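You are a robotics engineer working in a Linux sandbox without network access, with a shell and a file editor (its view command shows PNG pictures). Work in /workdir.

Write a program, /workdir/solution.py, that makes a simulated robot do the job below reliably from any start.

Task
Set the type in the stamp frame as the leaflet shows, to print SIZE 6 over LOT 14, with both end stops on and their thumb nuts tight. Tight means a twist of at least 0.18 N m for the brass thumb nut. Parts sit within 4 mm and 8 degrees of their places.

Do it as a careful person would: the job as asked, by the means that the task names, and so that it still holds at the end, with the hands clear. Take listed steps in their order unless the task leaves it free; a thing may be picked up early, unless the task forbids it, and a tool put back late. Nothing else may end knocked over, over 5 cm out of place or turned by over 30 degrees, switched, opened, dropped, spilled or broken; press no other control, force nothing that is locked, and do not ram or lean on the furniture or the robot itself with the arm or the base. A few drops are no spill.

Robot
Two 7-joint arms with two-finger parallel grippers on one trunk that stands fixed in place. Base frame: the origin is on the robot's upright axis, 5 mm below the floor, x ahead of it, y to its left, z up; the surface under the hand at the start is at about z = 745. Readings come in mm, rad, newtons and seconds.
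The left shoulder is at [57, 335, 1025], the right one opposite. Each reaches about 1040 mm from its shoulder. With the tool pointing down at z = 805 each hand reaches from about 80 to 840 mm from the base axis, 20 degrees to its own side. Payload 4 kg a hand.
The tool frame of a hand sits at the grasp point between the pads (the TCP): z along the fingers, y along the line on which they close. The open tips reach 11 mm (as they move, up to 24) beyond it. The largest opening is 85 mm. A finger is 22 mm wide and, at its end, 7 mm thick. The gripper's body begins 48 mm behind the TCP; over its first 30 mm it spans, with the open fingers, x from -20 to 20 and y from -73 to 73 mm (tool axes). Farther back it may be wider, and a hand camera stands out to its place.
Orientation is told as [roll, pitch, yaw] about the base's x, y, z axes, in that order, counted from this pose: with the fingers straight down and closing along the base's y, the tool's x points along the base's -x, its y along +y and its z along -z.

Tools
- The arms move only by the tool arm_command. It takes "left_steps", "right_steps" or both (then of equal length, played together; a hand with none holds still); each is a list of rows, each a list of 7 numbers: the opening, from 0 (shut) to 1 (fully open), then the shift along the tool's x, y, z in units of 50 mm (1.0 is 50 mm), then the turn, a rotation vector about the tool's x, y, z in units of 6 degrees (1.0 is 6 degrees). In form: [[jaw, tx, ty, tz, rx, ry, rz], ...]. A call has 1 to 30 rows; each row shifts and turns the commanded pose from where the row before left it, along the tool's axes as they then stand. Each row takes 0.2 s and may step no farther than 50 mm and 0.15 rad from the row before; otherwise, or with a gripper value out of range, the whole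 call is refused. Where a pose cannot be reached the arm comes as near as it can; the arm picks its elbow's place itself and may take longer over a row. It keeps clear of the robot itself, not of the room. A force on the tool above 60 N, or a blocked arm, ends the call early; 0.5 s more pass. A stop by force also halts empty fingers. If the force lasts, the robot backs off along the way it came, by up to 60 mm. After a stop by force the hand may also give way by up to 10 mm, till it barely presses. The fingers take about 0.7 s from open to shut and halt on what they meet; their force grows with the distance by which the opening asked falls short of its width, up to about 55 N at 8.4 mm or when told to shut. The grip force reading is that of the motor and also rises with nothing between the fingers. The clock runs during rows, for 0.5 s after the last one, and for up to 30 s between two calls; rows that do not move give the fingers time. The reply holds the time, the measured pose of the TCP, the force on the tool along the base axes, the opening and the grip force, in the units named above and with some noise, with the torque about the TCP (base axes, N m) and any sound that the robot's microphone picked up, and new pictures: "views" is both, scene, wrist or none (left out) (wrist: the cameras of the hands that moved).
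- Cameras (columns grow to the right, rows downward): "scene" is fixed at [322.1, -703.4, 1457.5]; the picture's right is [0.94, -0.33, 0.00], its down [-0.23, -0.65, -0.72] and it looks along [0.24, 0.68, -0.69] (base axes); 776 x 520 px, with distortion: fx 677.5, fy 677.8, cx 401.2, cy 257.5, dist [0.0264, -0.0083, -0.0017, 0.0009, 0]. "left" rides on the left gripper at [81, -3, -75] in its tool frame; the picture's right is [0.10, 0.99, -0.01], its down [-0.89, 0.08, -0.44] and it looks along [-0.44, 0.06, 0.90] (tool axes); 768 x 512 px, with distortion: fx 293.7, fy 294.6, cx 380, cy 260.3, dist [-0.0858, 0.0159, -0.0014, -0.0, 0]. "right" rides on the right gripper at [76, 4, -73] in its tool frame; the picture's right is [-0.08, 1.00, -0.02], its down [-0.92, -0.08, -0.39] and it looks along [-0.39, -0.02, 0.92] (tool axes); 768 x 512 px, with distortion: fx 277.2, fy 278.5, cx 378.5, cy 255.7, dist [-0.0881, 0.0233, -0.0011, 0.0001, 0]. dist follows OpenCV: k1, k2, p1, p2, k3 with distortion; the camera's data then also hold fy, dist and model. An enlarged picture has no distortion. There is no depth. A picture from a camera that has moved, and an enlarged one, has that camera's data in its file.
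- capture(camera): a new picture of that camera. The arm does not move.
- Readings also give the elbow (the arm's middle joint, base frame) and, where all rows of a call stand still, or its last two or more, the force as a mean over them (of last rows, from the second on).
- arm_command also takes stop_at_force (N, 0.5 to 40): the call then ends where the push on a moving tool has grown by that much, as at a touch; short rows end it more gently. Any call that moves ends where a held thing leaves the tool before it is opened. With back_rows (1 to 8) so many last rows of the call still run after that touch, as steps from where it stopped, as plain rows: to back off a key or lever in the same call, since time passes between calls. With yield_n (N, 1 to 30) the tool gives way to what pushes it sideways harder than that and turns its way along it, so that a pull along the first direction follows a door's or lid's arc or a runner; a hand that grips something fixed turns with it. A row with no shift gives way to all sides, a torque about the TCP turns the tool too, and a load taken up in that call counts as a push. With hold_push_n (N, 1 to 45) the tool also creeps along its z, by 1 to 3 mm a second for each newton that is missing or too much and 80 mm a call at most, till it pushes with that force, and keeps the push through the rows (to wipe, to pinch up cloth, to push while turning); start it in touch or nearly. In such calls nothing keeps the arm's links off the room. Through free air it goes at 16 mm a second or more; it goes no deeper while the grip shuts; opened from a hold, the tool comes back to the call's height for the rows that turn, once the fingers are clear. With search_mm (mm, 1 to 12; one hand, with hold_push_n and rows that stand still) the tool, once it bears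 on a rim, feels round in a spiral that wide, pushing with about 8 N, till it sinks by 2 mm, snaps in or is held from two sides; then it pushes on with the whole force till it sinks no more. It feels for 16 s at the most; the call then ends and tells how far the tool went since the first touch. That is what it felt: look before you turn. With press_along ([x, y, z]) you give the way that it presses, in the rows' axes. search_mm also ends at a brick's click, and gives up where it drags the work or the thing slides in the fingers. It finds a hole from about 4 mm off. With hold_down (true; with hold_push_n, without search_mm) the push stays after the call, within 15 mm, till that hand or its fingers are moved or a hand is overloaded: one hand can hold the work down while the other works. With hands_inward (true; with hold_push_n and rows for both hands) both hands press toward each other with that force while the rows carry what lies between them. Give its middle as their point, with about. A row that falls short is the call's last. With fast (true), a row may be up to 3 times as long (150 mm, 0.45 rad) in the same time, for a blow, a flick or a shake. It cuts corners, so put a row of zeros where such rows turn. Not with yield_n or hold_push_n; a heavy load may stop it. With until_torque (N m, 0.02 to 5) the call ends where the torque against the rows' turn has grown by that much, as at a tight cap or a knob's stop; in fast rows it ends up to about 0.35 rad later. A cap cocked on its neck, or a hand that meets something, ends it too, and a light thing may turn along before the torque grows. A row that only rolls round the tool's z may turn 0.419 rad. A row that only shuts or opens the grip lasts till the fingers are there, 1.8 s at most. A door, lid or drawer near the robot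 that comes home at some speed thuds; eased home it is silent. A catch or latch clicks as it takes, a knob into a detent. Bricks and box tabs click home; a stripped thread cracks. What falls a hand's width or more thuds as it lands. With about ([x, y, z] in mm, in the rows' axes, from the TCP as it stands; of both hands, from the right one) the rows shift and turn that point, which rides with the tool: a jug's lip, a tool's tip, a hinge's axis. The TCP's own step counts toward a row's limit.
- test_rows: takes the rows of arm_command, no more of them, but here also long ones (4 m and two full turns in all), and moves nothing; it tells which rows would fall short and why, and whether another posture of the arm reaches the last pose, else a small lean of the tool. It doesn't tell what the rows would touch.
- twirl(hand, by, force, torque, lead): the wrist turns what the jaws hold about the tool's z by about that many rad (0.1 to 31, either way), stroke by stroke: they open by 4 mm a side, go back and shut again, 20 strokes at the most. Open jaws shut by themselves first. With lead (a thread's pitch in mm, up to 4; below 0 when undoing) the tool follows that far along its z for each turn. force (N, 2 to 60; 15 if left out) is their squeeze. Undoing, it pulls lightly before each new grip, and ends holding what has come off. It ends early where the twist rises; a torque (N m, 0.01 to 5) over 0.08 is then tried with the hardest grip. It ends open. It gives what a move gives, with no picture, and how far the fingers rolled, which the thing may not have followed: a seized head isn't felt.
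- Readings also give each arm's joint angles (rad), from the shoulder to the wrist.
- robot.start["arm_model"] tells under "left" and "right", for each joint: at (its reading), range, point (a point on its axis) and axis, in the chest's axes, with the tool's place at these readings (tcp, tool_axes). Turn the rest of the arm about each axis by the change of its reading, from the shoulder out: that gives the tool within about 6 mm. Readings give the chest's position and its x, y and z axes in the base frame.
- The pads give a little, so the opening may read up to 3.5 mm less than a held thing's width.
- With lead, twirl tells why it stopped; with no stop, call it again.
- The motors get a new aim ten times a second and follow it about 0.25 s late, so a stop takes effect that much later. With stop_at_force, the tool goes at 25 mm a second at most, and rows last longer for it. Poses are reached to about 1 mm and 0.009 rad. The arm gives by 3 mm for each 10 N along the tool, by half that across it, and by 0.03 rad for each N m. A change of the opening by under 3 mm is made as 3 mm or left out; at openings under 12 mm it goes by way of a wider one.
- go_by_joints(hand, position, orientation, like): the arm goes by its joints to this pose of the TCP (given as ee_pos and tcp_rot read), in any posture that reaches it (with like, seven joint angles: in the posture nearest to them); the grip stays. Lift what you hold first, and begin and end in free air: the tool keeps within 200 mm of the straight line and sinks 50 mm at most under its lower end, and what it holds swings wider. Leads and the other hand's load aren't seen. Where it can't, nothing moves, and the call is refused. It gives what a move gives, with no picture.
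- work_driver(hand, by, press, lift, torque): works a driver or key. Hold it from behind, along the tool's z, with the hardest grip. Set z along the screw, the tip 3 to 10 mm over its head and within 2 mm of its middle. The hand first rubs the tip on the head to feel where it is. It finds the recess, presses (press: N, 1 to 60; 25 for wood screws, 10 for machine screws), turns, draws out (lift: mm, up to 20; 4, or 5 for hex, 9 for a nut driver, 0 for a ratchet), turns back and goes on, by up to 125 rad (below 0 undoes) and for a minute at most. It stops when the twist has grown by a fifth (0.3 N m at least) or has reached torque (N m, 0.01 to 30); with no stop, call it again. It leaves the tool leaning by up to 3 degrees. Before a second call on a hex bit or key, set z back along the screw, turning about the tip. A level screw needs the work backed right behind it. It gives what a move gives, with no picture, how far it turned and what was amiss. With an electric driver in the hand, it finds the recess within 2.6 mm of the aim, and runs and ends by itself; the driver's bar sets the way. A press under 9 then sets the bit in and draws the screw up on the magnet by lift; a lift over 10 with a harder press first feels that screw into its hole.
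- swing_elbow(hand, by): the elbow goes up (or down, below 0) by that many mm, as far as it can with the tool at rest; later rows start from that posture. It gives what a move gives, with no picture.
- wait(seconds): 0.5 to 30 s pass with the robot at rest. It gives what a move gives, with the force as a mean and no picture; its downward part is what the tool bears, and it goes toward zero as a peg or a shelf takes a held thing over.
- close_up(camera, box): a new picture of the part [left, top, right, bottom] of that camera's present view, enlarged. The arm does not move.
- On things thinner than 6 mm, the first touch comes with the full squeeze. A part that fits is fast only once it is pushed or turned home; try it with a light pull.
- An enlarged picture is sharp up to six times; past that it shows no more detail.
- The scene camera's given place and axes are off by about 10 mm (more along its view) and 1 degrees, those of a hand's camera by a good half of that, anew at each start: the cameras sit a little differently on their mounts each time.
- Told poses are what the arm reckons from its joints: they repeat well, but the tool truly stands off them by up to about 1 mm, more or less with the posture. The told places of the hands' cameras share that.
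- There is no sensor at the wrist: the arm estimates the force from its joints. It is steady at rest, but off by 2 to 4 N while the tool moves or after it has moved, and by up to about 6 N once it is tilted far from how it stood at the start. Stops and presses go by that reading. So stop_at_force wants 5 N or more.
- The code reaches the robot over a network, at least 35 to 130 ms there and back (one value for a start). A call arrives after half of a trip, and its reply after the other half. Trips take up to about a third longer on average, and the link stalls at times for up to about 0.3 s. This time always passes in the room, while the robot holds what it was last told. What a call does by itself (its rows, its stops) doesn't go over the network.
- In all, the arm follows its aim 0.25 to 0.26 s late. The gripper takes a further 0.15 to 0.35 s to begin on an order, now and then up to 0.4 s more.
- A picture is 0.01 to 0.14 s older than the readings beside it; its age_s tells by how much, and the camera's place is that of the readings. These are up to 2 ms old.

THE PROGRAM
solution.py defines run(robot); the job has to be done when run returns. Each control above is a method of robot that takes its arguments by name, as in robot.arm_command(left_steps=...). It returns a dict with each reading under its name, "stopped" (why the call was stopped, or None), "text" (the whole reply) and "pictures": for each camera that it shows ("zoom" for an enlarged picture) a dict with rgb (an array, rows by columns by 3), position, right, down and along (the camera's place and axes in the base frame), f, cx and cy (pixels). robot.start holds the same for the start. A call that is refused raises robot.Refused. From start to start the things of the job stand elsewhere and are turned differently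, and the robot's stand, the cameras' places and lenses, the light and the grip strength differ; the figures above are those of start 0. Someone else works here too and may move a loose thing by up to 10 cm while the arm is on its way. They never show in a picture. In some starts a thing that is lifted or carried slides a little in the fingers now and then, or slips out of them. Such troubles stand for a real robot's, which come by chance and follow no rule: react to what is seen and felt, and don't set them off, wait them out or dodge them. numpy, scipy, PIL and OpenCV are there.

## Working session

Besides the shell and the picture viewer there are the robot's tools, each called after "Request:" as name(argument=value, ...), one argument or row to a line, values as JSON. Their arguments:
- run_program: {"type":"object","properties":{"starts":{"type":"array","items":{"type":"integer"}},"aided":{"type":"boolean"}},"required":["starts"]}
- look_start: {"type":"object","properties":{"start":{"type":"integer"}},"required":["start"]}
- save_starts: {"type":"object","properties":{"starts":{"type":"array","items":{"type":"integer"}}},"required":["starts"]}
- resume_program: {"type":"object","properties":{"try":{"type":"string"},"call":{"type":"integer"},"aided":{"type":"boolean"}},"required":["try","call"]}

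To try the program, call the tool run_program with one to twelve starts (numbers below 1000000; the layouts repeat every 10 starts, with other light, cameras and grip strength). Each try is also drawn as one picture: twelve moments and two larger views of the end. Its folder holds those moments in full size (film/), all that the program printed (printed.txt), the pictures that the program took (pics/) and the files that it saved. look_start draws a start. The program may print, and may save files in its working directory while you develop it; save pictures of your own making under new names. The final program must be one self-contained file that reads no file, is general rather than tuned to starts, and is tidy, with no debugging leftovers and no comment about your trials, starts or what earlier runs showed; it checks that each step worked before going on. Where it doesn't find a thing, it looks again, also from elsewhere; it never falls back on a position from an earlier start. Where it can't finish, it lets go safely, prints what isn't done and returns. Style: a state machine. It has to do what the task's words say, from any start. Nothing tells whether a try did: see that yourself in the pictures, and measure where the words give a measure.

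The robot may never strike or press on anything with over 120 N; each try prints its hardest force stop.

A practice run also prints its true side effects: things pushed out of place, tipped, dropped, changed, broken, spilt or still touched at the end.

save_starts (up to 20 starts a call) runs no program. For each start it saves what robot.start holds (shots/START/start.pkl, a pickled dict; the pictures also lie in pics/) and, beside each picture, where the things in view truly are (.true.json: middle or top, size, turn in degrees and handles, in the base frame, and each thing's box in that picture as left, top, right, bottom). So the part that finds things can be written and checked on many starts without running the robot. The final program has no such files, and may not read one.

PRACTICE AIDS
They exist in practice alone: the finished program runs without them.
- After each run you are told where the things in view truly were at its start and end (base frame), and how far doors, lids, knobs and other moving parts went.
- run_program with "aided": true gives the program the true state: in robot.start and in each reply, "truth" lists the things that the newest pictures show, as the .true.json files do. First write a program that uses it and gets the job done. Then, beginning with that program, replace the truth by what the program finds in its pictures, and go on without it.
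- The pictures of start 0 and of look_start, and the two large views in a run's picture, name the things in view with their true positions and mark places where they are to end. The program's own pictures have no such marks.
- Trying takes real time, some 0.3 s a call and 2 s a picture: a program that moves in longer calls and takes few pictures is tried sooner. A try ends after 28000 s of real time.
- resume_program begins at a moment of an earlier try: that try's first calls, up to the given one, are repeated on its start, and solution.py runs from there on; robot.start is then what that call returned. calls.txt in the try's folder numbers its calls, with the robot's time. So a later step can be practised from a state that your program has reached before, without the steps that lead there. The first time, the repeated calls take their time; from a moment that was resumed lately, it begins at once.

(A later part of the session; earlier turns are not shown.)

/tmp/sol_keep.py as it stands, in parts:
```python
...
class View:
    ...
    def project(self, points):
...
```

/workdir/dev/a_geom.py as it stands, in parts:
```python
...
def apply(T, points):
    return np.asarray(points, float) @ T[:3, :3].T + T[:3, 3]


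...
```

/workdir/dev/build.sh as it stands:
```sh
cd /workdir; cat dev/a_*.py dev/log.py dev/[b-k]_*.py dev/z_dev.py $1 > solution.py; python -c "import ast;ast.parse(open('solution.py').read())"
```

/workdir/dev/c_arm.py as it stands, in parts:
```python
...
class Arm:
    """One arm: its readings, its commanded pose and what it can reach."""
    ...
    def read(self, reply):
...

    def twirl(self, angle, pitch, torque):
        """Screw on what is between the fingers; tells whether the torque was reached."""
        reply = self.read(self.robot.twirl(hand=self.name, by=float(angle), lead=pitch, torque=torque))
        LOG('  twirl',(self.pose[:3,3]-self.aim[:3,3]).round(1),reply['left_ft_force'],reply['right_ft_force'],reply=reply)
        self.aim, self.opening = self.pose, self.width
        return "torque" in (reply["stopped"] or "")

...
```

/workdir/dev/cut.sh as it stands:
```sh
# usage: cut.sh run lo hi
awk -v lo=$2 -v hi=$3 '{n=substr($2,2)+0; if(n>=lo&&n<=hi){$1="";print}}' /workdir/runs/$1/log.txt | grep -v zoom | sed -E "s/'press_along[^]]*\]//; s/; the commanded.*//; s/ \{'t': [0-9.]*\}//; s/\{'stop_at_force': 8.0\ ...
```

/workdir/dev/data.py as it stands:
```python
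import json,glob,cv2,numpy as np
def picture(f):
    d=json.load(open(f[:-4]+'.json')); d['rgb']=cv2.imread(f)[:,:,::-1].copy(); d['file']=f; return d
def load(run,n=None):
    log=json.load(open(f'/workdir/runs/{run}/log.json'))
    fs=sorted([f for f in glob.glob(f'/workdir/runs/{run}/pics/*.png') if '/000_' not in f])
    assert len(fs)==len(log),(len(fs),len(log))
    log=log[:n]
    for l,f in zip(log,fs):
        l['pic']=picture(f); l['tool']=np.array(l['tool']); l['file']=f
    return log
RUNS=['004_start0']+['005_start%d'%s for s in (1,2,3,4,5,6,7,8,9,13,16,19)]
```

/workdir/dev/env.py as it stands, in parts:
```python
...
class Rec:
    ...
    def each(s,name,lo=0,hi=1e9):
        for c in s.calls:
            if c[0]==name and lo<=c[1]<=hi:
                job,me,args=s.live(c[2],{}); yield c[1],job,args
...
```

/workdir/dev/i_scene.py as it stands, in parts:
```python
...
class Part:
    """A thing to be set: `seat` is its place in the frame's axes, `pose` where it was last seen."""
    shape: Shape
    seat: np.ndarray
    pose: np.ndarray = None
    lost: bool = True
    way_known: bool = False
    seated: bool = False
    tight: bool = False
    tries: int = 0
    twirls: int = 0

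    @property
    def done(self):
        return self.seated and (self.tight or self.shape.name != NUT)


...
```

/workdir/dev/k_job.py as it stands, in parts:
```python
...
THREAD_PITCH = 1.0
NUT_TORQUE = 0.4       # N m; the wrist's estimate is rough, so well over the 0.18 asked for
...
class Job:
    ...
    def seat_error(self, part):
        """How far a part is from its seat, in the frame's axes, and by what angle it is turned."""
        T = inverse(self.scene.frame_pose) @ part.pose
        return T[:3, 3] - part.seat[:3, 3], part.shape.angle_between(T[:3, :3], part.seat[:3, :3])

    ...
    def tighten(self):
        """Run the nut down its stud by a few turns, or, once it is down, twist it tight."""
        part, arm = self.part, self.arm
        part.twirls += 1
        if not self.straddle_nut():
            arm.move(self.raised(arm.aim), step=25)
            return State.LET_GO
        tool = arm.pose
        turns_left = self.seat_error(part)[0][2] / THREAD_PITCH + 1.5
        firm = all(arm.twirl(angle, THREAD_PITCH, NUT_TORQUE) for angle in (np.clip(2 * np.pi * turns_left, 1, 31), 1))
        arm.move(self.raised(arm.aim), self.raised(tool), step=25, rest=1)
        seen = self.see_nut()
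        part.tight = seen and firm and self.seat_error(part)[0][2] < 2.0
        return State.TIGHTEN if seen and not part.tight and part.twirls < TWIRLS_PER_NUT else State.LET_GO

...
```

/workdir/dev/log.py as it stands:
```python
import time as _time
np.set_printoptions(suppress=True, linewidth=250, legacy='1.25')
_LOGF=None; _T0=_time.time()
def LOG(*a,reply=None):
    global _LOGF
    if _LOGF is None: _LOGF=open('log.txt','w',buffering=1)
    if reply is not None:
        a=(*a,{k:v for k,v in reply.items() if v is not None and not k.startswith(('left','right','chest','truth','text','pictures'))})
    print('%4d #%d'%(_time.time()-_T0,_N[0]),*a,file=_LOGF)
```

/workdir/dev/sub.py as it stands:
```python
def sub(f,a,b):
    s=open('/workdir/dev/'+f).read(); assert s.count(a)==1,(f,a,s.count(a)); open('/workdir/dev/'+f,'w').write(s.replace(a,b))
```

```bash
cd /workdir; sh dev/cut.sh 023_start47 137 139 330; ls runs | head -40; grep -h "twirl" runs/0[01]*/log.txt runs/020*/log.txt runs/021*/log.txt | grep -o "'stopped': '[^']*'" | sort | uniq -c
```

```text
 #137 frame 0.85 [550.4 63.4 738.5] [-0.1 -0.1 -0.3] 0.002
 #137 confirm thumb nut 0.81 0.91 [-0. -0. 0.6] 0.0
 #137 TIGHTEN thumb nut
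 #137 mv l 4 [575.5 121.7 815.7] err [0.6 0.2 0.4] 0.009 F [-1.5 -1.9 -0.5] w 12.8 q [0.302, 0.958, 0.972]
 #137 mv l 4 [574.9 121.7 801.4] err [0.5 -0.1 6.1] 0.011 F [-1.2 -1.2 -0.2] w 12.8 q [0.312, 0.941, 0.962] sf  row 4 (left hand): TOUCH
 #137 felt -0.2
 #137 mv l 1 [575.4 121.6 811.5] err [0.7 0.1 -0.1] 0.0 F [-1.6 -0.9 -1.4] w 12.8 q [0.311, 0.951, 0.963]
 #137 mv l 2 [575.4 121.6 811.5] err [0.4 0. 0.2] 0.002 F [-1.4 -0.9 -1.6] w 35.8 q [0.311, 0.949, 0.963]
 #137 mv l 3 [575.1 121.7 801.3] err [-0.1 -0.3 0.2] 0.007 F [-1.6 -2.1 -1.] w 35.8 q [0.314, 0.925, 0.951] sf
 #137 mv l 1 [575.5 122.1 801.3] err [0.9 0.1 -0.4] 0.01 F [-0.9 -2.1 -1.2] w 35.8 q [0.319, 0.909, 0.956]
 #137 mv l 1 [574.6 121.6 801.9] err [0.1 0.1 -0.1] 0.01 F [-0.4 -1.3 -0.3] w 35.8 q [0.316, 0.923, 0.958]
 #137 mv l 1 [575.4 121.6 801.6] err [0.2 0.1 -0.5] 0.009 F [-0.5 -1.5 -0.2] w 35.8 q [0.316, 0.923, 0.958]
 #137 twirl [-0.5 0.9 -0.4] [-1.8, 0.6, -0.6] [-3.2, -3.9, 18.4] {'stopped': 'the twist at the wrist rose to the torque asked for', 't': 674.9, 'fingers rolled': 5.637, 'strokes': 5}
 #137 twirl [0.5 -0.1 0.5] [-1.6, -2.8, -1.4] [-3.2, -3.8, 18.3] {'t': 681.2, 'fingers rolled': 0.995, 'strokes': 1}
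 #137 mv l 6 [575.6 121.7 843.5] err [-0.8 -0.4 0.3] 0.005 F [-1.7 -0.9 -0.7] w 32.6 q [0.305, 1.009, 0.967]
 #138 frame 0.87 [550.4 63.5 738.7] [0.1 0.1 0.2] 0.002
 #138 confirm thumb nut 0.83 0.92 [-0. -0. -0.2] 0.0
 #138 TIGHTEN thumb nut
 #138 mv l 4 [575.4 121.9 815.2] err [-0.6 0.4 -0.5] 0.005 F [-1.6 -1.4 -0.2] w 12.8 q [0.319, 0.944, 0.956]
 #138 mv l 4 [576. 121.4 801.6] err [-1. 0.7 5.2] 0.009 F [-2.1 -1.7 0.2] w 12.8 q [0.325, 0.929, 0.953] sf  row 4 (left hand): TOUCH
 #138 felt -0.4
 #138 mv l 1 [575. 122.1 810.8] err [0.1 -0.2 -0.2] 0.002 F [-2. -1.9 0.3] w 12.8 q [0.323, 0.934, 0.953]
 #138 mv l 2 [575. 122.1 810.8] err [0.3 -0.3 0.3] 0.004 F [-1.9 -2. 0.1] w 35.8 q [0.321, 0.944, 0.955]
 #138 mv l 3 [575.2 122.2 800.5] err [0. -0.6 -0.] 0.004 F [-2.1 -1.1 -1.2] w 35.8 q [0.326, 0.923, 0.951] sf
 #138 mv l 1 [575.4 122.4 800.8] err [0.1 0.2 0.1] 0.008 F [-2.7 -0.5 -1.9] w 35.8 q [0.321, 0.92, 0.96]
 #138 mv l 1 [575.3 121.7 800.7] err [0.6 -0.5 -0.4] 0.005 F [-2.1 0.2 -1.8] w 35.8 q [0.326, 0.923, 0.951]
 #138 mv l 1 [574.8 122.3 801.2] err [0.6 -0.1 0.1] 0.003 F [-1.7 0. -1.6] w 35.8 q [0.326, 0.922, 0.951]
 #138 twirl [0.4 -0.1 0.3] [-2.0, -0.7, -2.8] [-3.1, -3.6, 18.2] {'stopped': 'the twist at the wrist rose to the torque asked for', 't': 703.5, 'fingers rolled': 0.192, 'strokes': 2}
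 #138 twirl [0.7 -0.3 0.] [-0.9, -0.9, -1.7] [-3.0, -3.6, 18.2] {'t': 710.8, 'fingers rolled': 0.995, 'strokes': 1}
 #138 mv l 12 [575.4 122.2 843.7] err [-0.8 0.3 -0.1] 0.002 F [-1.2 -1.5 -1.] w 33.9 q [0.314, 1.011, 0.962]
 #139 frame 0.87 [550.6 63.8 738.8] [0.2 0.3 0.1] 0.001
 #139 confirm thumb nut 0.86 0.92 [-0. -0. -0.4] 0.0
 #139 TIGHTEN thumb nut
 #139 mv l 4 [575.6 122.1 815.1] err [-0.7 0.2 -0.2] 0.004 F [-1.4 0.3 -1.3] w 13.1 q [0.33, 0.948, 0.949]
 #139 mv l 4 [576.2 121.9 801.2] err [-0.6 0.8 5.6] 0.007 F [-1.8 -0.8 -2.] w 13.1 q [0.33, 0.929, 0.953] sf  row 4 (left hand): TOUCH
 #139 felt -0.3
 #139 mv l 1 [575.6 122.7 810.8] err [-0.6 0. -0.6] 0.002 F [-1.7 -0.2 -2.2] w 13.1 q [0.328, 0.934, 0.955]
 #139 mv l 2 [575.6 122.7 810.8] err [-0.2 -0.1 -0.1] 0.004 F [-1.5 -0.7 -1.9] w 35.8 q [0.326, 0.944, 0.956]
 #139 mv l 3 [575.8 122.2 800.9] err [-0.2 -0.2 -0.5] 0.004 F [-1.3 -1.7 -2.2] w 35.8 q [0.337, 0.925, 0.944] sf
 #139 mv l 1 [575.8 122.4 801.3] err [0.7 -0.1 -0.3] 0.003 F [-1.7 -1.9 -2.] w 35.8 q [0.332, 0.923, 0.951]
 #139 mv l 1 [574.8 122.2 801.1] err [0.1 -0.1 0.4] 0.002 F [-1.6 -1.1 -2.1] w 35.8 q [0.337, 0.923, 0.942]
 #139 mv l 1 [575.5 122.2 800.4] err [-0.2 0.1 -0.4] 0.003 F [-1.8 -1.2 -1.7] w 35.8 q [0.333, 0.929, 0.951]
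 #139 twirl [-0.2 -0.1 2.7] [-0.9, -1.3, -0.2] [-2.6, -3.2, 17.7] {'t': 794.6, 'fingers rolled': 6.58, 'strokes': 10}
 #139 mv l 7 [575.3 122.3 843.8] err [1. 0.4 -0.1] 0.006 F [-2. 0.8 0.1] w 34.9 q [0.304, 1.026, 0.976]
002_start0
003_start0
004_start0
005_start1
005_start13
005_start16
005_start19
005_start2
005_start3
005_start4
005_start5
005_start6
005_start7
005_start8
005_start9
006_start0
007_start0
008_start0
009_start0
010_start0
011_start0
012_start0
013_start0
014_start1
014_start2
014_start3
014_start4
015_start0
015_start4
015_start5
015_start6
015_start7
015_start8
015_start9
016_start9
017_start9
018_start20
018_start21
018_start22
018_start23
      3 'stopped': 'the grip shut on nothing'
     68 'stopped': 'the twist at the wrist rose to the torque asked for'
```

```bash
cd /workdir; grep -H "^NUT_TORQUE" runs/*/solution.py | awk -F'[:/]' '{print substr($2,1,3), $4}' | uniq -c; for r in runs/00[6-9]* runs/01[0-3]*; do echo $r; cat $r/log.txt $r/printed.txt 2>/dev/null | grep -i -E "twirl|rolled" | cut -c1-900 | head -12; done
```

```text
      1 010 NUT_TORQUE = 0.35      # N m; the wrist's estimate is rough, so well over the 0.18 asked for
      1 011 NUT_TORQUE = 0.35      # N m; the wrist's estimate is rough, so well over the 0.18 asked for
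      4 014 NUT_TORQUE = 0.35      # N m; the wrist's estimate is rough, so well over the 0.18 asked for
      7 015 NUT_TORQUE = 0.4       # N m; the wrist's estimate is rough, so well over the 0.18 asked for
      1 016 NUT_TORQUE = 0.4       # N m; the wrist's estimate is rough, so well over the 0.18 asked for
      1 017 NUT_TORQUE = 0.4       # N m; the wrist's estimate is rough, so well over the 0.18 asked for
      6 018 NUT_TORQUE = 0.4       # N m; the wrist's estimate is rough, so well over the 0.18 asked for
      5 019 NUT_TORQUE = 0.4       # N m; the wrist's estimate is rough, so well over the 0.18 asked for
     10 020 NUT_TORQUE = 0.4       # N m; the wrist's estimate is rough, so well over the 0.18 asked for
      6 021 NUT_TORQUE = 0.4       # N m; the wrist's estimate is rough, so well over the 0.18 asked for
      8 023 NUT_TORQUE = 0.4       # N m; the wrist's estimate is rough, so well over the 0.18 asked for
runs/006_start0
runs/007_start0
twirl [-0.2 -0.2 -7.4] F [0.  0.8 0.1] M [-0.05, -0.11, -0.01] w 35.6 0.1 q7 -2.033 None {'t': 100.4, 'fingers rolled': 12.566, 'strokes': 5}
twirl [ 0.2 -0.1 -9.4] F [-0.6 -0.1  0.2] M [0.16, -0.31, 0.02] w 35.6 0.0 q7 -2.053 None {'t': 160.4, 'fingers rolled': 12.566, 'strokes': 5}
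twirl [ -0.5  -0.1 -11.8] F [0.7 0.  0. ] M [0.06, -0.11, 0.07] w 35.6 0.2 q7 -2.058 None {'t': 221.3, 'fingers rolled': 12.566, 'strokes': 5}
runs/008_start0
{'stopped': 'the twist at the wrist rose to the torque asked for', 't': 275.5, 'right_ee_pos': [586.3, 74.9, 804.8], 'right_tcp_rot': [0.026, -0.009, 2.937], 'right_ft_force': [1.4, 1.2, 0.2], 'right_mean force': [1.45, 1.25, 0.21], 'right_wrist_torque': [-0.15, 0.05, -0.05], 'right_width': 36.0, 'right_gripper_force': 0.1, 'right_joint angles': [0.681, 1.098, 0.068, 0.805, -0.054, 1.265, -0.838], 'right_elbow': [354.0, -98.2, 1216.1], 'fingers rolled': 8.727, 'strokes': 5}
fingers rolled: 8.727
{'stopped': 'the twist at the wrist rose to the torque asked for', 't': 287.7, 'right_ee_pos': [586.3, 74.9, 804.5], 'right_tcp_rot': [0.019, -0.004, 2.756], 'right_ft_force': [0.7, 0.3, -0.4], 'right_mean force': [0.68, 0.27, -0.43], 'right_wrist_torque': [0.05, -0.16, 0.08], 'right_width': 37.6, 'right_gripper_force': 0.0, 'right_joint angles': [0.691, 1.091, 0.101, 0.822, -0.089, 1.251, -1.0], 'right_elbow': [350.8, -95.9, 1219.1], 'fingers rolled': 0.017, 'strokes': 2}
fingers rolled: 0.017
{'stopped': 'the twist at the wrist rose to the torque asked for', 't': 299.5, 'right_ee_pos': [586.0, 75.0, 804.0], 'right_tcp_rot': [0.01, -0.004, 2.749], 'right_ft_force': [-0.1, 0.5, 0.0], 'right_mean force': [-0.01, 0.47, 0.0], 'right_wrist_torque': [-0.21, -0.22, -0.08], 'right_width': 37.6, 'right_gripper_force': 0.1, 'right_joint angles': [0.691, 1.082, 0.101, 0.84, -0.093, 1.234, -1.004], 'right_elbow': [349.9, -97.0, 1221.1], 'fingers rolled': 0.0, 'strokes': 2}
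runs/009_start0
0.3 {'stopped': 'the twist at the wrist rose to the torque asked for', 't': 287.8, 'fingers rolled': 0.017, 'strokes': 2} [586.4, 74.9, 804.6]
0.35 {'stopped': 'the twist at the wrist rose to the torque asked for', 't': 300.1, 'fingers rolled': 0.017, 'strokes': 2} [586.3, 74.8, 804.5]
0.4 {'stopped': 'the twist at the wrist rose to the torque asked for', 't': 312.2, 'fingers rolled': 0.017, 'strokes': 2} [586.1, 74.7, 804.4]
0.5 {'stopped': 'the twist at the wrist rose to the torque asked for', 't': 324.6, 'fingers rolled': 0.017, 'strokes': 2} [586.0, 75.0, 804.0]
0.6 {'stopped': 'the twist at the wrist rose to the torque asked for', 't': 337.5, 'fingers rolled': 0.279, 'strokes': 2} [585.8, 75.5, 804.2]
0.8 {'stopped': 'the twist at the wrist rose to the torque asked for', 't': 349.3, 'fingers rolled': 0.017, 'strokes': 2} [585.8, 75.2, 804.2]
1.1 {'stopped': None, 't': 364.7, 'fingers rolled': 1.501, 'strokes': 2} [581.9, 71.7, 804.6]
runs/010_start0
runs/011_start0
 461   twirl [-0.4  0.5 -1.4] [-0.3  0.3  0.5] {'t': 532.0, 'fingers rolled': 14.486, 'strokes': 6}
 519   twirl [-0.5  0.3 -0.5] [0.1 0.5 1.5] {'t': 598.0, 'fingers rolled': 13.09, 'strokes': 5}
 577   twirl [ 0.6  0.  -1.8] [-0.3  0.3  1.5] {'t': 666.3, 'fingers rolled': 13.09, 'strokes': 5}
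 607   twirl [-0.1  0.4  1.1] [0.8 0.2 0.9] {'stopped': 'the twist at the wrist rose to the torque asked for', 't': 699.0, 'fingers rolled': 2.548, 'strokes': 3}
 619   twirl [-0.2  0.3  1. ] [-0.9  0.9  0.9] {'stopped': 'the twist at the wrist rose to the torque asked for', 't': 711.4, 'fingers rolled': 0.017, 'strokes': 2}
runs/012_start0
runs/013_start0
```

```bash
cd /workdir; grep -n twirl runs/023_start50/calls.txt | head -6; cat > dev/x_twist.py <<'E'

def run(robot):
    a=Arm(robot,'left'); a.opening=a.width
    def yaw():
        r=robot.close_up(camera='left',box=[340,215,420,330])
        return [(t['yaw'],t['centre']) for t in r['truth'] if 'nut' in t['name'] or 'frame' in t['name']]
    def tw(**k):
        p=a.pose
        r=a.read(robot.twirl(hand='left',lead=1.0,**k)); a.aim=a.pose; a.opening=a.width
        print(k,(r['stopped'] or '')[-45:],r['fingers rolled'],r['strokes'],(a.pose-p)[:3,3].round(1),r['left_wrist_torque'][2],yaw())
    def own(n,step,**k):
        r0=robot.arm_command(left_steps=[[0,0,0,0,0,0,0]]*4)
        r1=robot.arm_command(left_steps=[[0,0,0,0,0,0,step]]*n,**k)
        r2=robot.wait(seconds=0.5)
        r3=robot.arm_command(left_steps=[[36/85,0,0,0,0,0,0]]*4)
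        a.read(robot.arm_command(left_steps=[[36/85,0,0,0,0,0,-step]]*n)); a.aim=a.pose
        print('own',n,step,k,(r1['stopped'] or '')[:60],[r['left_wrist_torque'][2] for r in (r0,r1,r2,r3)],r1['left_gripper_force'],r1['left_width'],yaw())
    print(yaw())
    tw(by=13.0,force=25,torque=0.05)
    tw(by=1.0,force=25,torque=0.12)
    tw(by=1.0,force=60,torque=0.18)
    for t in (0.25,0.25,0.25): tw(by=1.0,force=60,torque=t)
    own(5,0.5); own(5,1.0); own(10,0.25)
    for t in (0.3,0.3,0.4,0.4,0.25): tw(by=1.0,force=60,torque=t)
    own(5,0.5); own(10,0.5,until_torque=0.25)
E
sh dev/build.sh dev/x_twist.py; python3 - <<'E'
exec(open('/workdir/dev/env.py').read())
R=Rec('023_start47')
for n,job,args in R.each('confirm',137,137):
    v=args[1][0]; print(v.project(apply(v.tool,(0,0,25))))
E
```

```text
545:545 803.0 s twirl
556:556 874.6 s twirl
567:567 947.2 s twirl
578:578 986.9 s twirl
579:579 994.2 s twirl
590:590 1067.3 s twirl
[392.58 340.09]
```

```bash
cd /workdir; sed -i 's/box=\[340,215,420,330\]/box=[350,300,435,380]/' dev/x_twist.py; sh dev/build.sh dev/x_twist.py; tail -5 solution.py
```

```text
    tw(by=1.0,force=60,torque=0.18)
    for t in (0.25,0.25,0.25): tw(by=1.0,force=60,torque=t)
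    own(5,0.5); own(5,1.0); own(10,0.25)
    for t in (0.3,0.3,0.4,0.4,0.25): tw(by=1.0,force=60,torque=t)
    own(5,0.5); own(10,0.5,until_torque=0.25)
```

Request:
resume_program(
  try="023_start50",
  call=577,
  aided=true,
)

```text
start 50: the program ran to its end; ended at 1135 s after 53 calls; force stops 0; side effects: stamp frame is still touched; picture: runs/024_start50/film.png
truly, at the start (base frame, mm): stamp frame middle [558.0, 12.0, 770.0], turned -88.0 degrees; letter s block middle [678.0, -339.0, 765.0], turned 113.0 degrees; letter i block middle [456.0, 116.0, 757.0], turned 155.0 degrees; letter z block middle [433.0, 49.0, 757.0], turned 27.0 degrees; letter e block middle [799.0, 149.0, 757.0], turned 173.0 degrees; wide spacer middle [836.0, 228.0, 755.0], turned 87.0 degrees; figure six block middle [411.0, -153.0, 757.0], turned 68.0 degrees; letter l block middle [737.0, 110.0, 765.0], turned -10.0 degrees; letter o block middle [689.0, -36.0, 757.0], turned 147.0 degrees; letter t block middle [699.0, 39.0, 757.0], turned -177.0 degrees; narrow spacer middle [746.0, -15.0, 755.0], turned 106.0 degrees; figure one block middle [711.0, 269.0, 765.0], turned 42.0 degrees; figure four block middle [444.0, -46.0, 757.0], turned -81.0 degrees; end stop middle [775.0, 281.0, 762.0], turned 8.0 degrees; end stop middle [497.0, -342.0, 755.0], turned -90.0 degrees; brass thumb nut middle [751.0, 182.0, 758.0], turned -99.0 degrees
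truly, at the end (base frame, mm): stamp frame middle [558.0, 12.0, 770.0], turned -87.0 degrees; letter s block middle [593.0, -54.0, 772.0], turned 93.0 degrees; letter i block middle [593.0, -38.0, 772.0], turned 93.0 degrees; letter z block middle [592.0, -21.0, 772.0], turned -87.0 degrees; letter e block middle [590.0, -1.0, 772.0], turned -87.0 degrees; wide spacer middle [589.0, 21.0, 770.0], turned -87.0 degrees; figure six block middle [589.0, 45.0, 772.0], turned -87.0 degrees; letter l block middle [530.0, -58.0, 772.0], turned -87.0 degrees; letter o block middle [529.0, -36.0, 772.0], turned 93.0 degrees; letter t block middle [528.0, -12.0, 772.0], turned -87.0 degrees; narrow spacer middle [527.0, 7.0, 770.0], turned 93.0 degrees; figure one block middle [526.0, 21.0, 772.0], turned -87.0 degrees; figure four block middle [525.0, 41.0, 772.0], turned -87.0 degrees; end stop middle [524.0, 72.0, 770.0], turned -87.0 degrees; end stop middle [587.0, 76.0, 770.0], turned -88.0 degrees; brass thumb nut middle [751.0, 182.0, 758.0], turned -99.0 degrees
(-87.0, [558.0, 12.0, 770.0]), (-99.0, [751.0, 182.0, 758.0])]
{'by': 13.0, 'force': 25, 'torque': 0.05} ist at the wrist rose to the torque asked for 2.635 3 [-0.8  0.4 -0.6] 0.0 [(-87.0, [558.0, 12.0, 770.0]), (-99.0, [751.0, 182.0, 758.0])]
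{'by': 1.0, 'force': 25, 'torque': 0.12} ist at the wrist rose to the torque asked for 0.192 2 [0.  0.5 0.7] 0.07 [(-87.0, [558.0, 12.0, 770.0]), (-99.0, [751.0, 182.0, 758.0])]
{'by': 1.0, 'force': 60, 'torque': 0.18} ist at the wrist rose to the torque asked for 0.035 2 [-0.1 -0.5  0.8] 0.08 [(-87.0, [558.0, 12.0, 770.0]), (-99.0, [751.0, 182.0, 758.0])]
{'by': 1.0, 'force': 60, 'torque': 0.25} ist at the wrist rose to the torque asked for 0.017 2 [ 0.9  1.1 -0.5] 0.12 [(-87.0, [558.0, 12.0, 770.0]), (-99.0, [751.0, 182.0, 758.0])]
{'by': 1.0, 'force': 60, 'torque': 0.25} ist at the wrist rose to the torque asked for 0.035 2 [-1.  -0.9  0.6] -0.25 [(-87.0, [558.0, 12.0, 770.0]), (-99.0, [751.0, 182.0, 758.0])]
{'by': 1.0, 'force': 60, 'torque': 0.25} ist at the wrist rose to the torque asked for 0.035 2 [0.3 0.4 0.2] 0.23 [(-87.0, [558.0, 12.0, 770.0]), (-99.0, [751.0, 182.0, 758.0])]
own 5 0.5 {}  [0.38, 0.22, 0.1, 0.0] 30.9 25.3 [(-87.0, [558.0, 12.0, 770.0]), (-99.0, [751.0, 182.0, 758.0])]
own 5 1.0 {}  [0.14, 0.11, 0.04, 0.05] 30.7 25.3 [(-87.0, [558.0, 12.0, 770.0]), (-99.0, [751.0, 182.0, 758.0])]
own 10 0.25 {}  [0.13, 0.16, 0.06, -0.11] 30.9 25.3 [(-87.0, [558.0, 12.0, 770.0]), (-99.0, [751.0, 182.0, 758.0])]
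{'by': 1.0, 'force': 60, 'torque': 0.3} ist at the wrist rose to the torque asked for 0.017 2 [0.6 0.6 0.5] 0.14 [(-87.0, [558.0, 12.0, 770.0]), (-99.0, [751.0, 182.0, 758.0])]
{'by': 1.0, 'force': 60, 'torque': 0.3}  0.995 1 [ 0.  -0.7  0.4] 0.01 [(-87.0, [558.0, 12.0, 770.0]), (-99.0, [751.0, 182.0, 758.0])]
{'by': 1.0, 'force': 60, 'torque': 0.4}  0.995 2 [-0.7 -0.2  1. ] 0.22 [(-87.0, [558.0, 12.0, 770.0]), (-99.0, [751.0, 182.0, 758.0])]
{'by': 1.0, 'force': 60, 'torque': 0.4} the grip shut on nothing 0.0 0 [ 0.4 -0.1  5.2] 0.23 [(-87.0, [558.0, 12.0, 770.0]), (-99.0, [751.0, 182.0, 758.0])]
{'by': 1.0, 'force': 60, 'torque': 0.25} the jaws are shut, and hold nothing 0.0 0 [0.3 0.  0.3] 0.21 [(-87.0, [558.0, 12.0, 770.0]), (-99.0, [751.0, 182.0, 758.0])]
own 5 0.5 {}  [0.21, 0.16, 0.18, 0.18] 25.0 0.0 [(-87.0, [558.0, 12.0, 770.0]), (-99.0, [751.0, 182.0, 758.0])]
own 10 0.5 {'until_torque': 0.25}  [0.12, 0.05, 0.05, -0.08] 25.5 0.0 [(-87.0, [558.0, 12.0, 770.0]), (-99.0, [751.0, 182.0, 758.0])]
```

```bash
cd /workdir; python3 - <<'E'
s=open('dev/x_twist.py').read()
s=s[:s.index("    print(yaw())")]+'''    print(yaw())
    for t in (0.01,0.02,0.03,0.05,0.07,0.05,0.03): tw(by=0.3,force=60,torque=t)
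    for i in range(3): tw(by=4.0,force=15,torque=0.04)
    for t in (0.06,0.08,0.12,0.18,0.25,0.25): tw(by=1.0,force=60,torque=t)
    for i in range(4): own(5,0.5)
    for t in (0.3,0.3,0.25): tw(by=1.0,force=60,torque=t)
'''
s=s.replace("[(t['yaw'],t['centre']) for t","[t['yaw'] for t")
open('dev/x_twist.py','w').write(s)
E
sh dev/build.sh dev/x_twist.py
```

```text
(no output)
```

Request:
resume_program(
  try="023_start47",
  call=419,
  aided=true,
)

```text
start 47: the program ran to its end; ended at 885 s after 63 calls; force stops 0; side effects: stamp frame is still touched; picture: runs/025_start47/film.png
truly, at the start (base frame, mm): stamp frame middle [550.0, 64.0, 761.0], turned -86.0 degrees; letter s block middle [708.0, -12.0, 750.0], turned -61.0 degrees; letter i block middle [775.0, 142.0, 750.0], turned -10.0 degrees; letter z block middle [688.0, 313.0, 757.0], turned -136.0 degrees; letter e block middle [674.0, -74.0, 757.0], turned -113.0 degrees; wide spacer middle [721.0, 66.0, 748.0], turned 73.0 degrees; figure six block middle [453.0, -95.0, 750.0], turned 31.0 degrees; letter l block middle [411.0, 165.0, 750.0], turned -143.0 degrees; letter o block middle [783.0, -235.0, 750.0], turned -31.0 degrees; letter t block middle [523.0, 294.0, 750.0], turned -113.0 degrees; narrow spacer middle [764.0, -107.0, 748.0], turned 29.0 degrees; figure one block middle [737.0, 308.0, 757.0], turned -17.0 degrees; figure four block middle [507.0, -305.0, 750.0], turned -167.0 degrees; end stop middle [698.0, 203.0, 756.0], turned -1.0 degrees; end stop middle [449.0, 58.0, 748.0], turned -78.0 degrees; brass thumb nut middle [777.0, 255.0, 744.0], turned -83.0 degrees
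truly, at the end (base frame, mm): stamp frame middle [551.0, 64.0, 761.0], turned -86.0 degrees; letter s block middle [585.0, 5.0, 764.0], turned -86.0 degrees; letter i block middle [584.0, 19.0, 764.0], turned -86.0 degrees; letter z block middle [583.0, 34.0, 764.0], turned -86.0 degrees; letter e block middle [581.0, 53.0, 764.0], turned -86.0 degrees; wide spacer middle [580.0, 73.0, 762.0], turned 94.0 degrees; figure six block middle [578.0, 95.0, 764.0], turned -86.0 degrees; letter l block middle [527.0, -1.0, 764.0], turned -86.0 degrees; letter o block middle [525.0, 19.0, 764.0], turned 94.0 degrees; letter t block middle [523.0, 41.0, 764.0], turned -86.0 degrees; narrow spacer middle [522.0, 58.0, 762.0], turned -86.0 degrees; figure one block middle [521.0, 72.0, 764.0], turned -86.0 degrees; figure four block middle [519.0, 90.0, 764.0], turned -86.0 degrees; end stop middle [575.0, 123.0, 762.0], turned -86.0 degrees; end stop middle [518.0, 117.0, 762.0], turned -86.0 degrees; brass thumb nut middle [576.0, 123.0, 777.0], turned 56.0 degrees
[-86.0, -8.0]
{'by': 0.3, 'force': 60, 'torque': 0.01}  0.297 2 [-0.2  0.1  0. ] 0.17 [-86.0, -26.0]
{'by': 0.3, 'force': 60, 'torque': 0.02}  0.297 1 [-0.5 -0.1  0.6] 0.09 [-86.0, -43.0]
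{'by': 0.3, 'force': 60, 'torque': 0.03}  0.297 1 [ 0.3  0.5 -0.5] 0.28 [-86.0, -61.0]
{'by': 0.3, 'force': 60, 'torque': 0.05}  0.297 1 [ 0.2 -0.1  0.6] -0.08 [-86.0, -78.0]
{'by': 0.3, 'force': 60, 'torque': 0.07}  0.297 1 [-0.3 -0.2 -0.6] 0.08 [-86.0, -95.0]
{'by': 0.3, 'force': 60, 'torque': 0.05}  0.297 1 [-0.7  0.5  0.6] 0.06 [-86.0, -112.0]
{'by': 0.3, 'force': 60, 'torque': 0.03}  0.297 1 [-0.3  0.7 -0.7] 0.08 [-86.0, -130.0]
{'by': 4.0, 'force': 15, 'torque': 0.04} ist at the wrist rose to the torque asked for 2.356 3 [ 1.2 -1.   0.7] 0.07 [-86.0, 89.0]
{'by': 4.0, 'force': 15, 'torque': 0.04} ist at the wrist rose to the torque asked for 0.035 2 [-0.2  0.1 -0.2] 0.12 [-86.0, 88.0]
{'by': 4.0, 'force': 15, 'torque': 0.04} ist at the wrist rose to the torque asked for 0.0 2 [-0.2 -0.4 -0.2] 0.05 [-86.0, 87.0]
{'by': 1.0, 'force': 60, 'torque': 0.06} ist at the wrist rose to the torque asked for 0.017 2 [-0.4 -0.4  0.4] 0.13 [-86.0, 87.0]
{'by': 1.0, 'force': 60, 'torque': 0.08} ist at the wrist rose to the torque asked for 0.017 2 [-0.4 -0.3 -0.2] 0.16 [-86.0, 84.0]
{'by': 1.0, 'force': 60, 'torque': 0.12} ist at the wrist rose to the torque asked for 0.017 2 [-0.7 -0.7  0.3] 0.05 [-86.0, 80.0]
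{'by': 1.0, 'force': 60, 'torque': 0.18} ist at the wrist rose to the torque asked for 0.035 2 [-0.5  0.  -0.4] -0.09 [-86.0, 74.0]
{'by': 1.0, 'force': 60, 'torque': 0.25} ist at the wrist rose to the torque asked for 0.035 2 [-0.3 -0.8 -0.2] 0.14 [-86.0, 68.0]
{'by': 1.0, 'force': 60, 'torque': 0.25} ist at the wrist rose to the torque asked for 0.035 2 [-0.5  0.9  0.9] 0.18 [-86.0, 63.0]
own 5 0.5 {}  [0.17, 0.43, 0.29, 0.09] 33.3 22.7 [-86.0, 59.0]
own 5 0.5 {}  [-0.18, 0.37, 0.26, -0.04] 34.3 22.7 [-86.0, 59.0]
own 5 0.5 {}  [0.03, 0.23, 0.14, -0.08] 33.4 22.7 [-86.0, 58.0]
own 5 0.5 {}  [-0.06, 0.31, 0.3, 0.14] 33.9 22.7 [-86.0, 57.0]
{'by': 1.0, 'force': 60, 'torque': 0.3} ist at the wrist rose to the torque asked for 0.035 2 [-0.6  0.1  0.5] 0.22 [-86.0, 57.0]
{'by': 1.0, 'force': 60, 'torque': 0.3}  0.995 1 [-0.2  3.5  0.4] -0.12 [-86.0, 56.0]
{'by': 1.0, 'force': 60, 'torque': 0.25} the grip shut on nothing 0.017 1 [ 1.3 -1.1  6.1] 0.1 [-86.0, 56.0]
```

```bash
cd /workdir; python3 - <<'E'
exec(open('/workdir/dev/sub.py').read())
sub('c_arm.py','''    def twirl(self, angle, pitch, torque):
        """Screw on what is between the fingers; tells whether the torque was reached."""
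        reply = self.read(self.robot.twirl(hand=self.name, by=float(angle), lead=pitch, torque=torque))
''','''    def twirl(self, angle, pitch, torque, squeeze):
        """Screw on what is between the fingers; tells whether the torque was reached."""
        reply = self.read(self.robot.twirl(hand=self.name, by=float(angle), lead=pitch, torque=torque, force=squeeze))
''')
sub('k_job.py','''NUT_TORQUE = 0.4       # N m; the wrist's estimate is rough, so well over the 0.18 asked for
''','''NUT_TORQUE = 0.24      # N m, a good way over the 0.18 asked for
LEAST_TORQUE = 0.19    # N m, for pads that slip before that
''')
sub('k_job.py','''        turns_left = self.seat_error(part)[0][2] / THREAD_PITCH + 1.5
        firm = all(arm.twirl(angle, THREAD_PITCH, NUT_TORQUE) for angle in (np.clip(2 * np.pi * turns_left, 1, 31), 1))
''','''        turns_left = self.seat_error(part)[0][2] / THREAD_PITCH
        part.last_twists += turns_left < 1
        firm = arm.twirl(np.clip(2 * np.pi * (turns_left + 1.5), 3, 31), THREAD_PITCH,
                         NUT_TORQUE if part.last_twists < 2 else LEAST_TORQUE, squeeze=60 if turns_left < 1 else 20)
''')
sub('i_scene.py','''    twirls: int = 0
''','''    twirls: int = 0
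    last_twists: int = 0
''')
E
sh dev/build.sh; grep -n "def tighten" -A22 solution.py; cat dev/b_view.py dev/e_fit.py
```

```text
1970:    def tighten(self):
1971-        """Run the nut down its stud by a few turns, or, once it is down, twist it tight."""
1972-        part, arm = self.part, self.arm
1973-        part.twirls += 1
1974-        if not self.straddle_nut():
1975-            arm.move(self.raised(arm.aim), step=25)
1976-            return State.LET_GO
1977-        tool = arm.pose
1978-        turns_left = self.seat_error(part)[0][2] / THREAD_PITCH
1979-        part.last_twists += turns_left < 1
1980-        firm = arm.twirl(np.clip(2 * np.pi * (turns_left + 1.5), 3, 31), THREAD_PITCH,
1981-                         NUT_TORQUE if part.last_twists < 2 else LEAST_TORQUE, squeeze=60 if turns_left < 1 else 20)
1982-        arm.move(self.raised(arm.aim), self.raised(tool), step=25, rest=1)
1983-        seen = self.see_nut()
1984-        part.tight = seen and firm and self.seat_error(part)[0][2] < 2.0
1985-        return State.TIGHTEN if seen and not part.tight and part.twirls < TWIRLS_PER_NUT else State.LET_GO
1986-
1987-    def let_go(self):
1988-        """Take the other hand off the frame."""
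1989-        self.withdraw_helper()
1990-        return State.SEARCH if self.part.lost else State.CHOOSE
1991-
1992-    def inspect(self):
# ---------------------------------------------------------------- pictures

class View:
    """A picture with its camera model; `mount` corrects the told pose, `cast` the colours."""

    def __init__(self, picture, mount=np.eye(4), cast=0):
        self.rgb = np.ascontiguousarray(picture["rgb"])
        self.tone = np.log(cv2.GaussianBlur(self.rgb.astype(np.float32), (0, 0), 0.6) + 15) - np.float32(cast)
        self.size = np.array(self.rgb.shape[1::-1])
        self.focal = np.array([picture["f"], picture.get("fy", picture["f"])])
        self.centre = np.array([picture["cx"], picture["cy"]]) - 0.5
        self.dist = np.array(picture.get("dist", np.zeros(5)), float)
        axes = np.array([picture[name] for name in ("right", "down", "along")]).T
        self.told = pose(picture["position"], Rotation.from_matrix(axes).as_matrix())
        self.set_mount(mount)
        self.clear = np.pad(np.ones(self.size[::-1] - 8, np.uint8), 4)

    def set_mount(self, mount):
        self.pose = self.told @ mount
        self.eye = self.pose[:3, 3]

    def project(self, points):
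        local = (np.asarray(points, float) - self.eye) @ self.pose[:3, :3]
        flat = local[..., :2] / np.maximum(local[..., 2:], 1.0)
        x, y = flat[..., 0], flat[..., 1]
        k1, k2, p1, p2, k3 = self.dist
        r2 = np.minimum(x * x + y * y, 4.0)
        radial = 1 + r2 * (k1 + r2 * (k2 + r2 * k3))
        bent = np.stack([x * radial + 2 * p1 * x * y + p2 * (r2 + 2 * x * x),
                         y * radial + 2 * p2 * x * y + p1 * (r2 + 2 * y * y)], -1)
        return bent * self.focal + self.centre

    def mask_fingers(self, tool, opening, margin=2.0):
        """Mark the pixels that the hand's own fingers cover."""
        covered = np.pad(np.zeros(self.size[::-1] - 2, np.uint8), 1, constant_values=1)
        for piece in finger_pieces(opening):
            first, second = np.triu_indices(len(piece), 1)
            outline = self.project(apply(tool, np.linspace(piece[first], piece[second], 5).reshape(-1, 3)))
            cv2.fillConvexPoly(covered, cv2.convexHull(outline.astype(np.int32)), 1)
        size = 2 * round(margin * self.focal[0] / 110) + 1
        self.clear = 1 - cv2.dilate(covered, cv2.getStructuringElement(cv2.MORPH_ELLIPSE, (size, size)))

    def shows(self, points):
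        ahead = unit(np.asarray(points) - self.eye) @ self.pose[:3, 2] > 0.47
        return ahead & (sample(self.clear, self.project(points)) > 0)

    def local_rays(self, pixels):
        bent = (np.asarray(pixels, float).reshape(-1, 1, 2) - self.centre) / self.focal
        flat = cv2.undistortPointsIter(bent, np.eye(3), self.dist, None, None,
                                       (cv2.TERM_CRITERIA_COUNT, 30, 0)).reshape(-1, 2)
        return unit(np.c_[flat, np.ones(len(flat))])

    def rays(self, pixels):
        return self.local_rays(pixels) @ self.pose[:3, :3].T

    def on_level(self, pixels, z):
        rays = self.rays(pixels)
        return self.eye + rays * (z - self.eye[2]) / np.minimum(rays[:, 2:], -1e-3)


def sample(image, pixels):
    """Image values at an array of pixel positions of any shape."""
    flat = pixels.reshape(-1, 2).astype(np.float32)
    padded = np.resize(flat, (len(flat) // 256 + 1, 256, 2))
    values = cv2.remap(image, padded, None, cv2.INTER_LINEAR, borderMode=cv2.BORDER_REPLICATE)
    return values.reshape(-1, *image.shape[2:])[:len(flat)].reshape(*pixels.shape[:-1], *image.shape[2:])


def find_edges(view, points, tangents, reach):
    """Search across each projected edge point for the picture's nearest strong edge.

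    Returns the pixels found, the normals (scaled to mm per pixel) and the edges' strengths.
    """
    pixels = view.project(points)
    along = unit(view.project(points + 0.5 * tangents) - pixels)
    normals = along[:, ::-1] * [1, -1]
    per_mm = view.focal[0] / ((points - view.eye) @ view.pose[:3, 2])
    span = np.maximum(reach * per_mm, 2.5)
    ticks = np.linspace(-1, 1, 33)
    spread = np.maximum(0.5 * per_mm, 0.8)[:, None] * np.arange(-2, 3)
    grid = (pixels[:, None, None] + (span[:, None] * ticks)[:, :, None, None] * normals[:, None, None]
            + spread[:, None, :, None] * along[:, None, None])
    profile = sample(view.tone, grid).mean(2)
    slope = np.linalg.norm(ndimage.gaussian_filter1d(profile, max(1.0, 9 / np.median(span)), 1, 1, mode="nearest"), axis=2)
    slope *= 16 / span[:, None]
    before, here, after = slope[:, :-2], slope[:, 1:-1], slope[:, 2:]
    merit = (here >= before) * (here > after) * here / (here + 0.05) * np.exp(-ticks[1:-1] ** 2)
    rows, best = np.arange(len(points)), merit.argmax(1)
    before, here, after = before[rows, best], here[rows, best], after[rows, best]
    fine = np.clip(0.5 * (after - before) / np.maximum(2 * here - before - after, 1e-9), -1, 1)
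    found = pixels + normals * (span * (ticks[best + 1] + fine / 16))[:, None]
    return found, normals / per_mm[:, None], here ** 2 / (here ** 2 + 0.025 ** 2)


# ---------------------------------------------------------------- fitting shapes to pictures

def hidden(points, eye, solids, margin):
    """Which points lie behind one of the boxes, grown by the margin, seen from the eye."""
    blocked = np.zeros(len(points), bool)
    for T, half in solids:
        start = (points - T[:3, 3]) @ T[:3, :3]
        way = (eye - points) @ T[:3, :3] + 1e-9
        core = half + margin
        enter, leave = (-np.sign(way) * core - start) / way, (np.sign(way) * core - start) / way
        blocked |= np.maximum(enter.max(1), 0) < np.minimum(leave.min(1), 1)
    return blocked


def edge_equations(shape, T, view, reach, solids):
    """Rows for least squares: derivatives (shift, turn, stretch), misses, strengths, weights."""
    local, tangents, _, weights = shape.seen_from(apply(inverse(T), view.eye))
    points = apply(T, local)
    own = shape.solids(T) if len(shape.boxes) > 1 else []
    keep = view.shows(points) & ~hidden(points, view.eye, [*solids, *own], -1.0)
    if keep.sum() < 8:
        return np.zeros((0, 12))
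    local, points = local[keep], points[keep]
    found, normals, strengths = find_edges(view, points, tangents[keep] @ T[:3, :3].T, reach)
    pixels = view.project(points)
    slopes = ((view.project(points[:, None] + 0.1 * T[:3, :3].T) - pixels[:, None]) * normals[:, None]).sum(2) / 0.1
    return np.c_[slopes, np.cross(local, slopes) / 100, slopes * local / 100,
                 ((pixels - found) * normals).sum(1), strengths, weights[keep]]


FREE = np.eye(9)[:6]
LEVEL = np.eye(9)[[0, 1, 2, 5]]
ON_TABLE = np.eye(9)[[0, 1, 5]]
UNTIED = np.zeros((0, 9))


def solve_edges(rows, basis, tolerance, ties=UNTIED, moved=np.zeros(9)):
    """Robust least-squares step within the span of `basis`; `ties` pull back what has moved."""
    slopes, misses, springs = rows[:, :9] @ basis.T, rows[:, 9], basis @ ties.T
    step = np.zeros(len(basis))
    stiffness = np.diag(basis ** 2 @ np.repeat([0.2, 0.005, 0.005], 3)) + springs @ springs.T
    for width in np.geomspace(3 * tolerance, tolerance, 6):
        weighted = slopes.T * rows[:, 10] * rows[:, 11] / (1 + ((misses + slopes @ step) / width) ** 2) ** 2
        step = -np.linalg.solve(weighted @ slopes + stiffness, weighted @ misses + springs @ ties @ moved)
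    return step @ basis


def sliding(T, shifts, axis):
    """Basis for a thing at T that shifts along the given directions and turns about one axis."""
    basis = np.zeros((len(shifts) + 1, 9))
    basis[:-1, :3], basis[-1, 3:6] = np.array(shifts) @ T[:3, :3], axis @ T[:3, :3]
    return basis


def fit(shape, T, views, reaches=(3, 2, 1.5, 1, 1), basis=FREE, solids=(), ties=UNTIED):
    """Draw a shape onto the edges in the views; gives its pose and the share of edges met."""
    share, moved = 0.0, np.zeros(9)
    for reach in reaches if views else ():
        rows = np.concatenate([edge_equations(shape, T, view, reach, solids) for view in views])
        if len(rows) < 12:
            return T, 0.0
        step = solve_edges(rows, basis, 0.5 * reach, ties, moved)
        T, moved = T @ nudge(step), moved + step
        misses = rows[:, 9] + rows[:, :9] @ step
        met = rows[:, 10] / (1 + (misses / 0.7) ** 2)
        share = min(np.average(met, weights=rows[:, 11] * (0.15 + rows[:, axis] ** 2)) for axis in (0, 1))
    return T, share


def stretch(shape, T, views, axes, solids=()):
    """By what fraction the thing is larger than its shape along each of the given axis groups."""
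    basis = np.r_[LEVEL, np.c_[np.zeros((len(axes), 6)), axes]]
    rows = np.concatenate([edge_equations(shape, T, view, 1.5, solids) for view in views])
    return solve_edges(rows, basis, 0.5)[6:] / 100


def levelled(T):
    """The nearest pose in which a thing lies flat on one of its faces."""
    axis = T[:3, abs(T[2, :3]).argmax()]
    return pose(T[:3, 3], turn(swing(axis * np.sign(axis[2]), Z)) @ T[:3, :3])


def fit_resting(shape, T, views, solids=()):
    """Fit a thing that lies flat, unless a tilted pose suits the views clearly better."""
    tilted, tilted_share = fit(shape, T, views, (3, 2.5, 2, 1.5, 1.5, 1), FREE, solids)
    flat = levelled(tilted)
    flat, flat_share = fit(shape, flat, views, (2, 1.5, 1), sliding(flat, (X, Y, Z), Z), solids)
    if tilted_share > flat_share + 0.03 and gap(flat, tilted)[1] > 0.08:
        return tilted, tilted_share
    return flat, flat_share


def soft_step(value, edge, width):
    return 0.5 + 0.5 * np.tanh((value - edge) / width)


def colour_match(material, tone):
    """How well a face's colour suits a material, from 0 to 1."""
    redness, blueness = tone[0] - tone[1], tone[2] - tone[1]
    red = soft_step(redness + 0.4 * blueness, 0.28, 0.08)
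    if material == "red":
        return red
    glare = soft_step(tone[1], 5.45, 0.06)
    if material == "black":
        return (1 - glare) * soft_step(abs(redness) + abs(blueness), 0.3, -0.1)
    if material == "wood":
        return max(glare, (1 - red) * soft_step(redness - blueness, 0.03, 0.08) * soft_step(blueness, -0.55, 0.15))
    return max(glare, (1 - red) * soft_step(blueness, -0.2, -0.12))


def likeness(shape, T, views, solids=(), strict=False):
    """How well colours and dark marks suit the shape, from 0 to 1; if `strict`, one stray mark counts a lot."""
    points, normals, dark = apply(T, shape.skin[:, :3]), shape.skin[:, 3:6], shape.skin[:, 6] > 0
    faces = np.round(normals) @ (1, 3, 9)
    colours, blanks, characters = [(0, 1e-3)], [(1, 1e-3)], [(0.85, 10)]
    for view in views:
        frontal = (unit(view.eye - points) @ T[:3, :3] * normals).sum(1)
        shown = (frontal > 0.3) & view.shows(points) & ~hidden(points, view.eye, solids, 1.0)
        if (shown & dark).any():
            sights = unit(points - view.eye) * np.linalg.norm(T[:3, 3] - view.eye)
            shown &= dark | (KDTree(sights[shown & dark]).query(sights)[0] > 1.7)
        tones = sample(view.tone, view.project(points))
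        for face in np.unique(faces[shown]):
            on = shown & (faces == face)
            if (on & ~dark).sum() < 6:
                continue
            weight, plain = frontal[on].sum(), tones[on & ~dark]
            colours.append((colour_match(shape.material, np.percentile(plain, 65, axis=0)), weight))
            if shape.name in TYPE and (on & dark).sum() >= 6:
                characters.append((np.corrcoef(tones[on, 1] + 1e-4 * dark[on], ~dark[on])[0, 1], weight))
            else:
                stains = soft_step(np.percentile(plain[:, 1], 80) - plain[:, 1], 0.45, 0.15)
                blanks.append((1 - stains.mean() * (2 if shape.name in TYPE else 0.7), weight))
    if strict:
        blanks.append((min(blanks)[0], 0.4 * sum(weight for _, weight in blanks)))
    return np.prod([max(np.average(values, weights=weights), 0)
                    for values, weights in (zip(*scores) for scores in (colours, blanks, characters))])


def true_way_round(shape, T, zoom):
    """Tell from an enlarged view which sides of a stop are the longer ones, or where a nut's hub is."""
    if shape.name == STOP:
        longer = stretch(shape, fit(shape, T, [zoom], (1.5, 1), LEVEL)[0], [zoom], [(1, -1, 0)])[0]
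        LOG('  way',round(longer,3))
        return T @ pose(rotation=turn(np.pi / 2 * Z)) if longer > 0.0125 and abs(T[2, 2]) > 0.7 else T
    ways = [T, T @ pose(HUB_HEIGHT * shape.scale * Z, HALF_TURNS[2])]
    shares = [fit(shape, way, [zoom], (2, 1, 0.6), sliding(way, (X, Y, Z), Z))[1]
              + 0.05 * (apply(inverse(way), zoom.eye)[2] < 0) for way in ways]
    LOG('  way',np.round(shares,2),round(T[2,2],1))
    return ways[np.argmax(shares)]


def fit_held(shape, expected, closing, view):
    """Where a held thing sits, and how well the view shows it there.

    One view tells little of its distance, so it is taken to stay where it was,
    or to slide straight down, unless its edges clearly show otherwise.
    """
    level, options = unit(np.cross(closing, Z)), []
    for angle, aside, slide in itertools.product((0, 0.25, -0.25, 0.5, -0.5, 0.9, -0.9), (0, 6, -6), (0, 7)):
        T = pose(expected[:3, 3] - slide * Z + aside * level, turn(angle * closing) @ expected[:3, :3])
        ties = sliding(T, (level, Z), closing) * [[1.6], [0.1], [0.3]]
        T, share = fit(shape, T, [view], (4, 3, 2, 1.5, 1, 0.7), ties=ties)
        if angle or aside or gap(T, expected)[1] > 0.05:
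            T, share = fit(shape, T, [view], (1.5, 1, 0.7), ties=0.4 * ties)
        score = share * min(2 * likeness(shape, T, [view]), 1)
        if score > min(0.64 + 0.03 * gap(T, expected)[0], 0.8) and not (angle or aside):
            return T, score
        options.append((T, score - np.dot(gap(T, expected), (0.004, 0.12)) - 0.05 * bool(angle or aside)))
    return max(options, key=lambda option: option[1])
```

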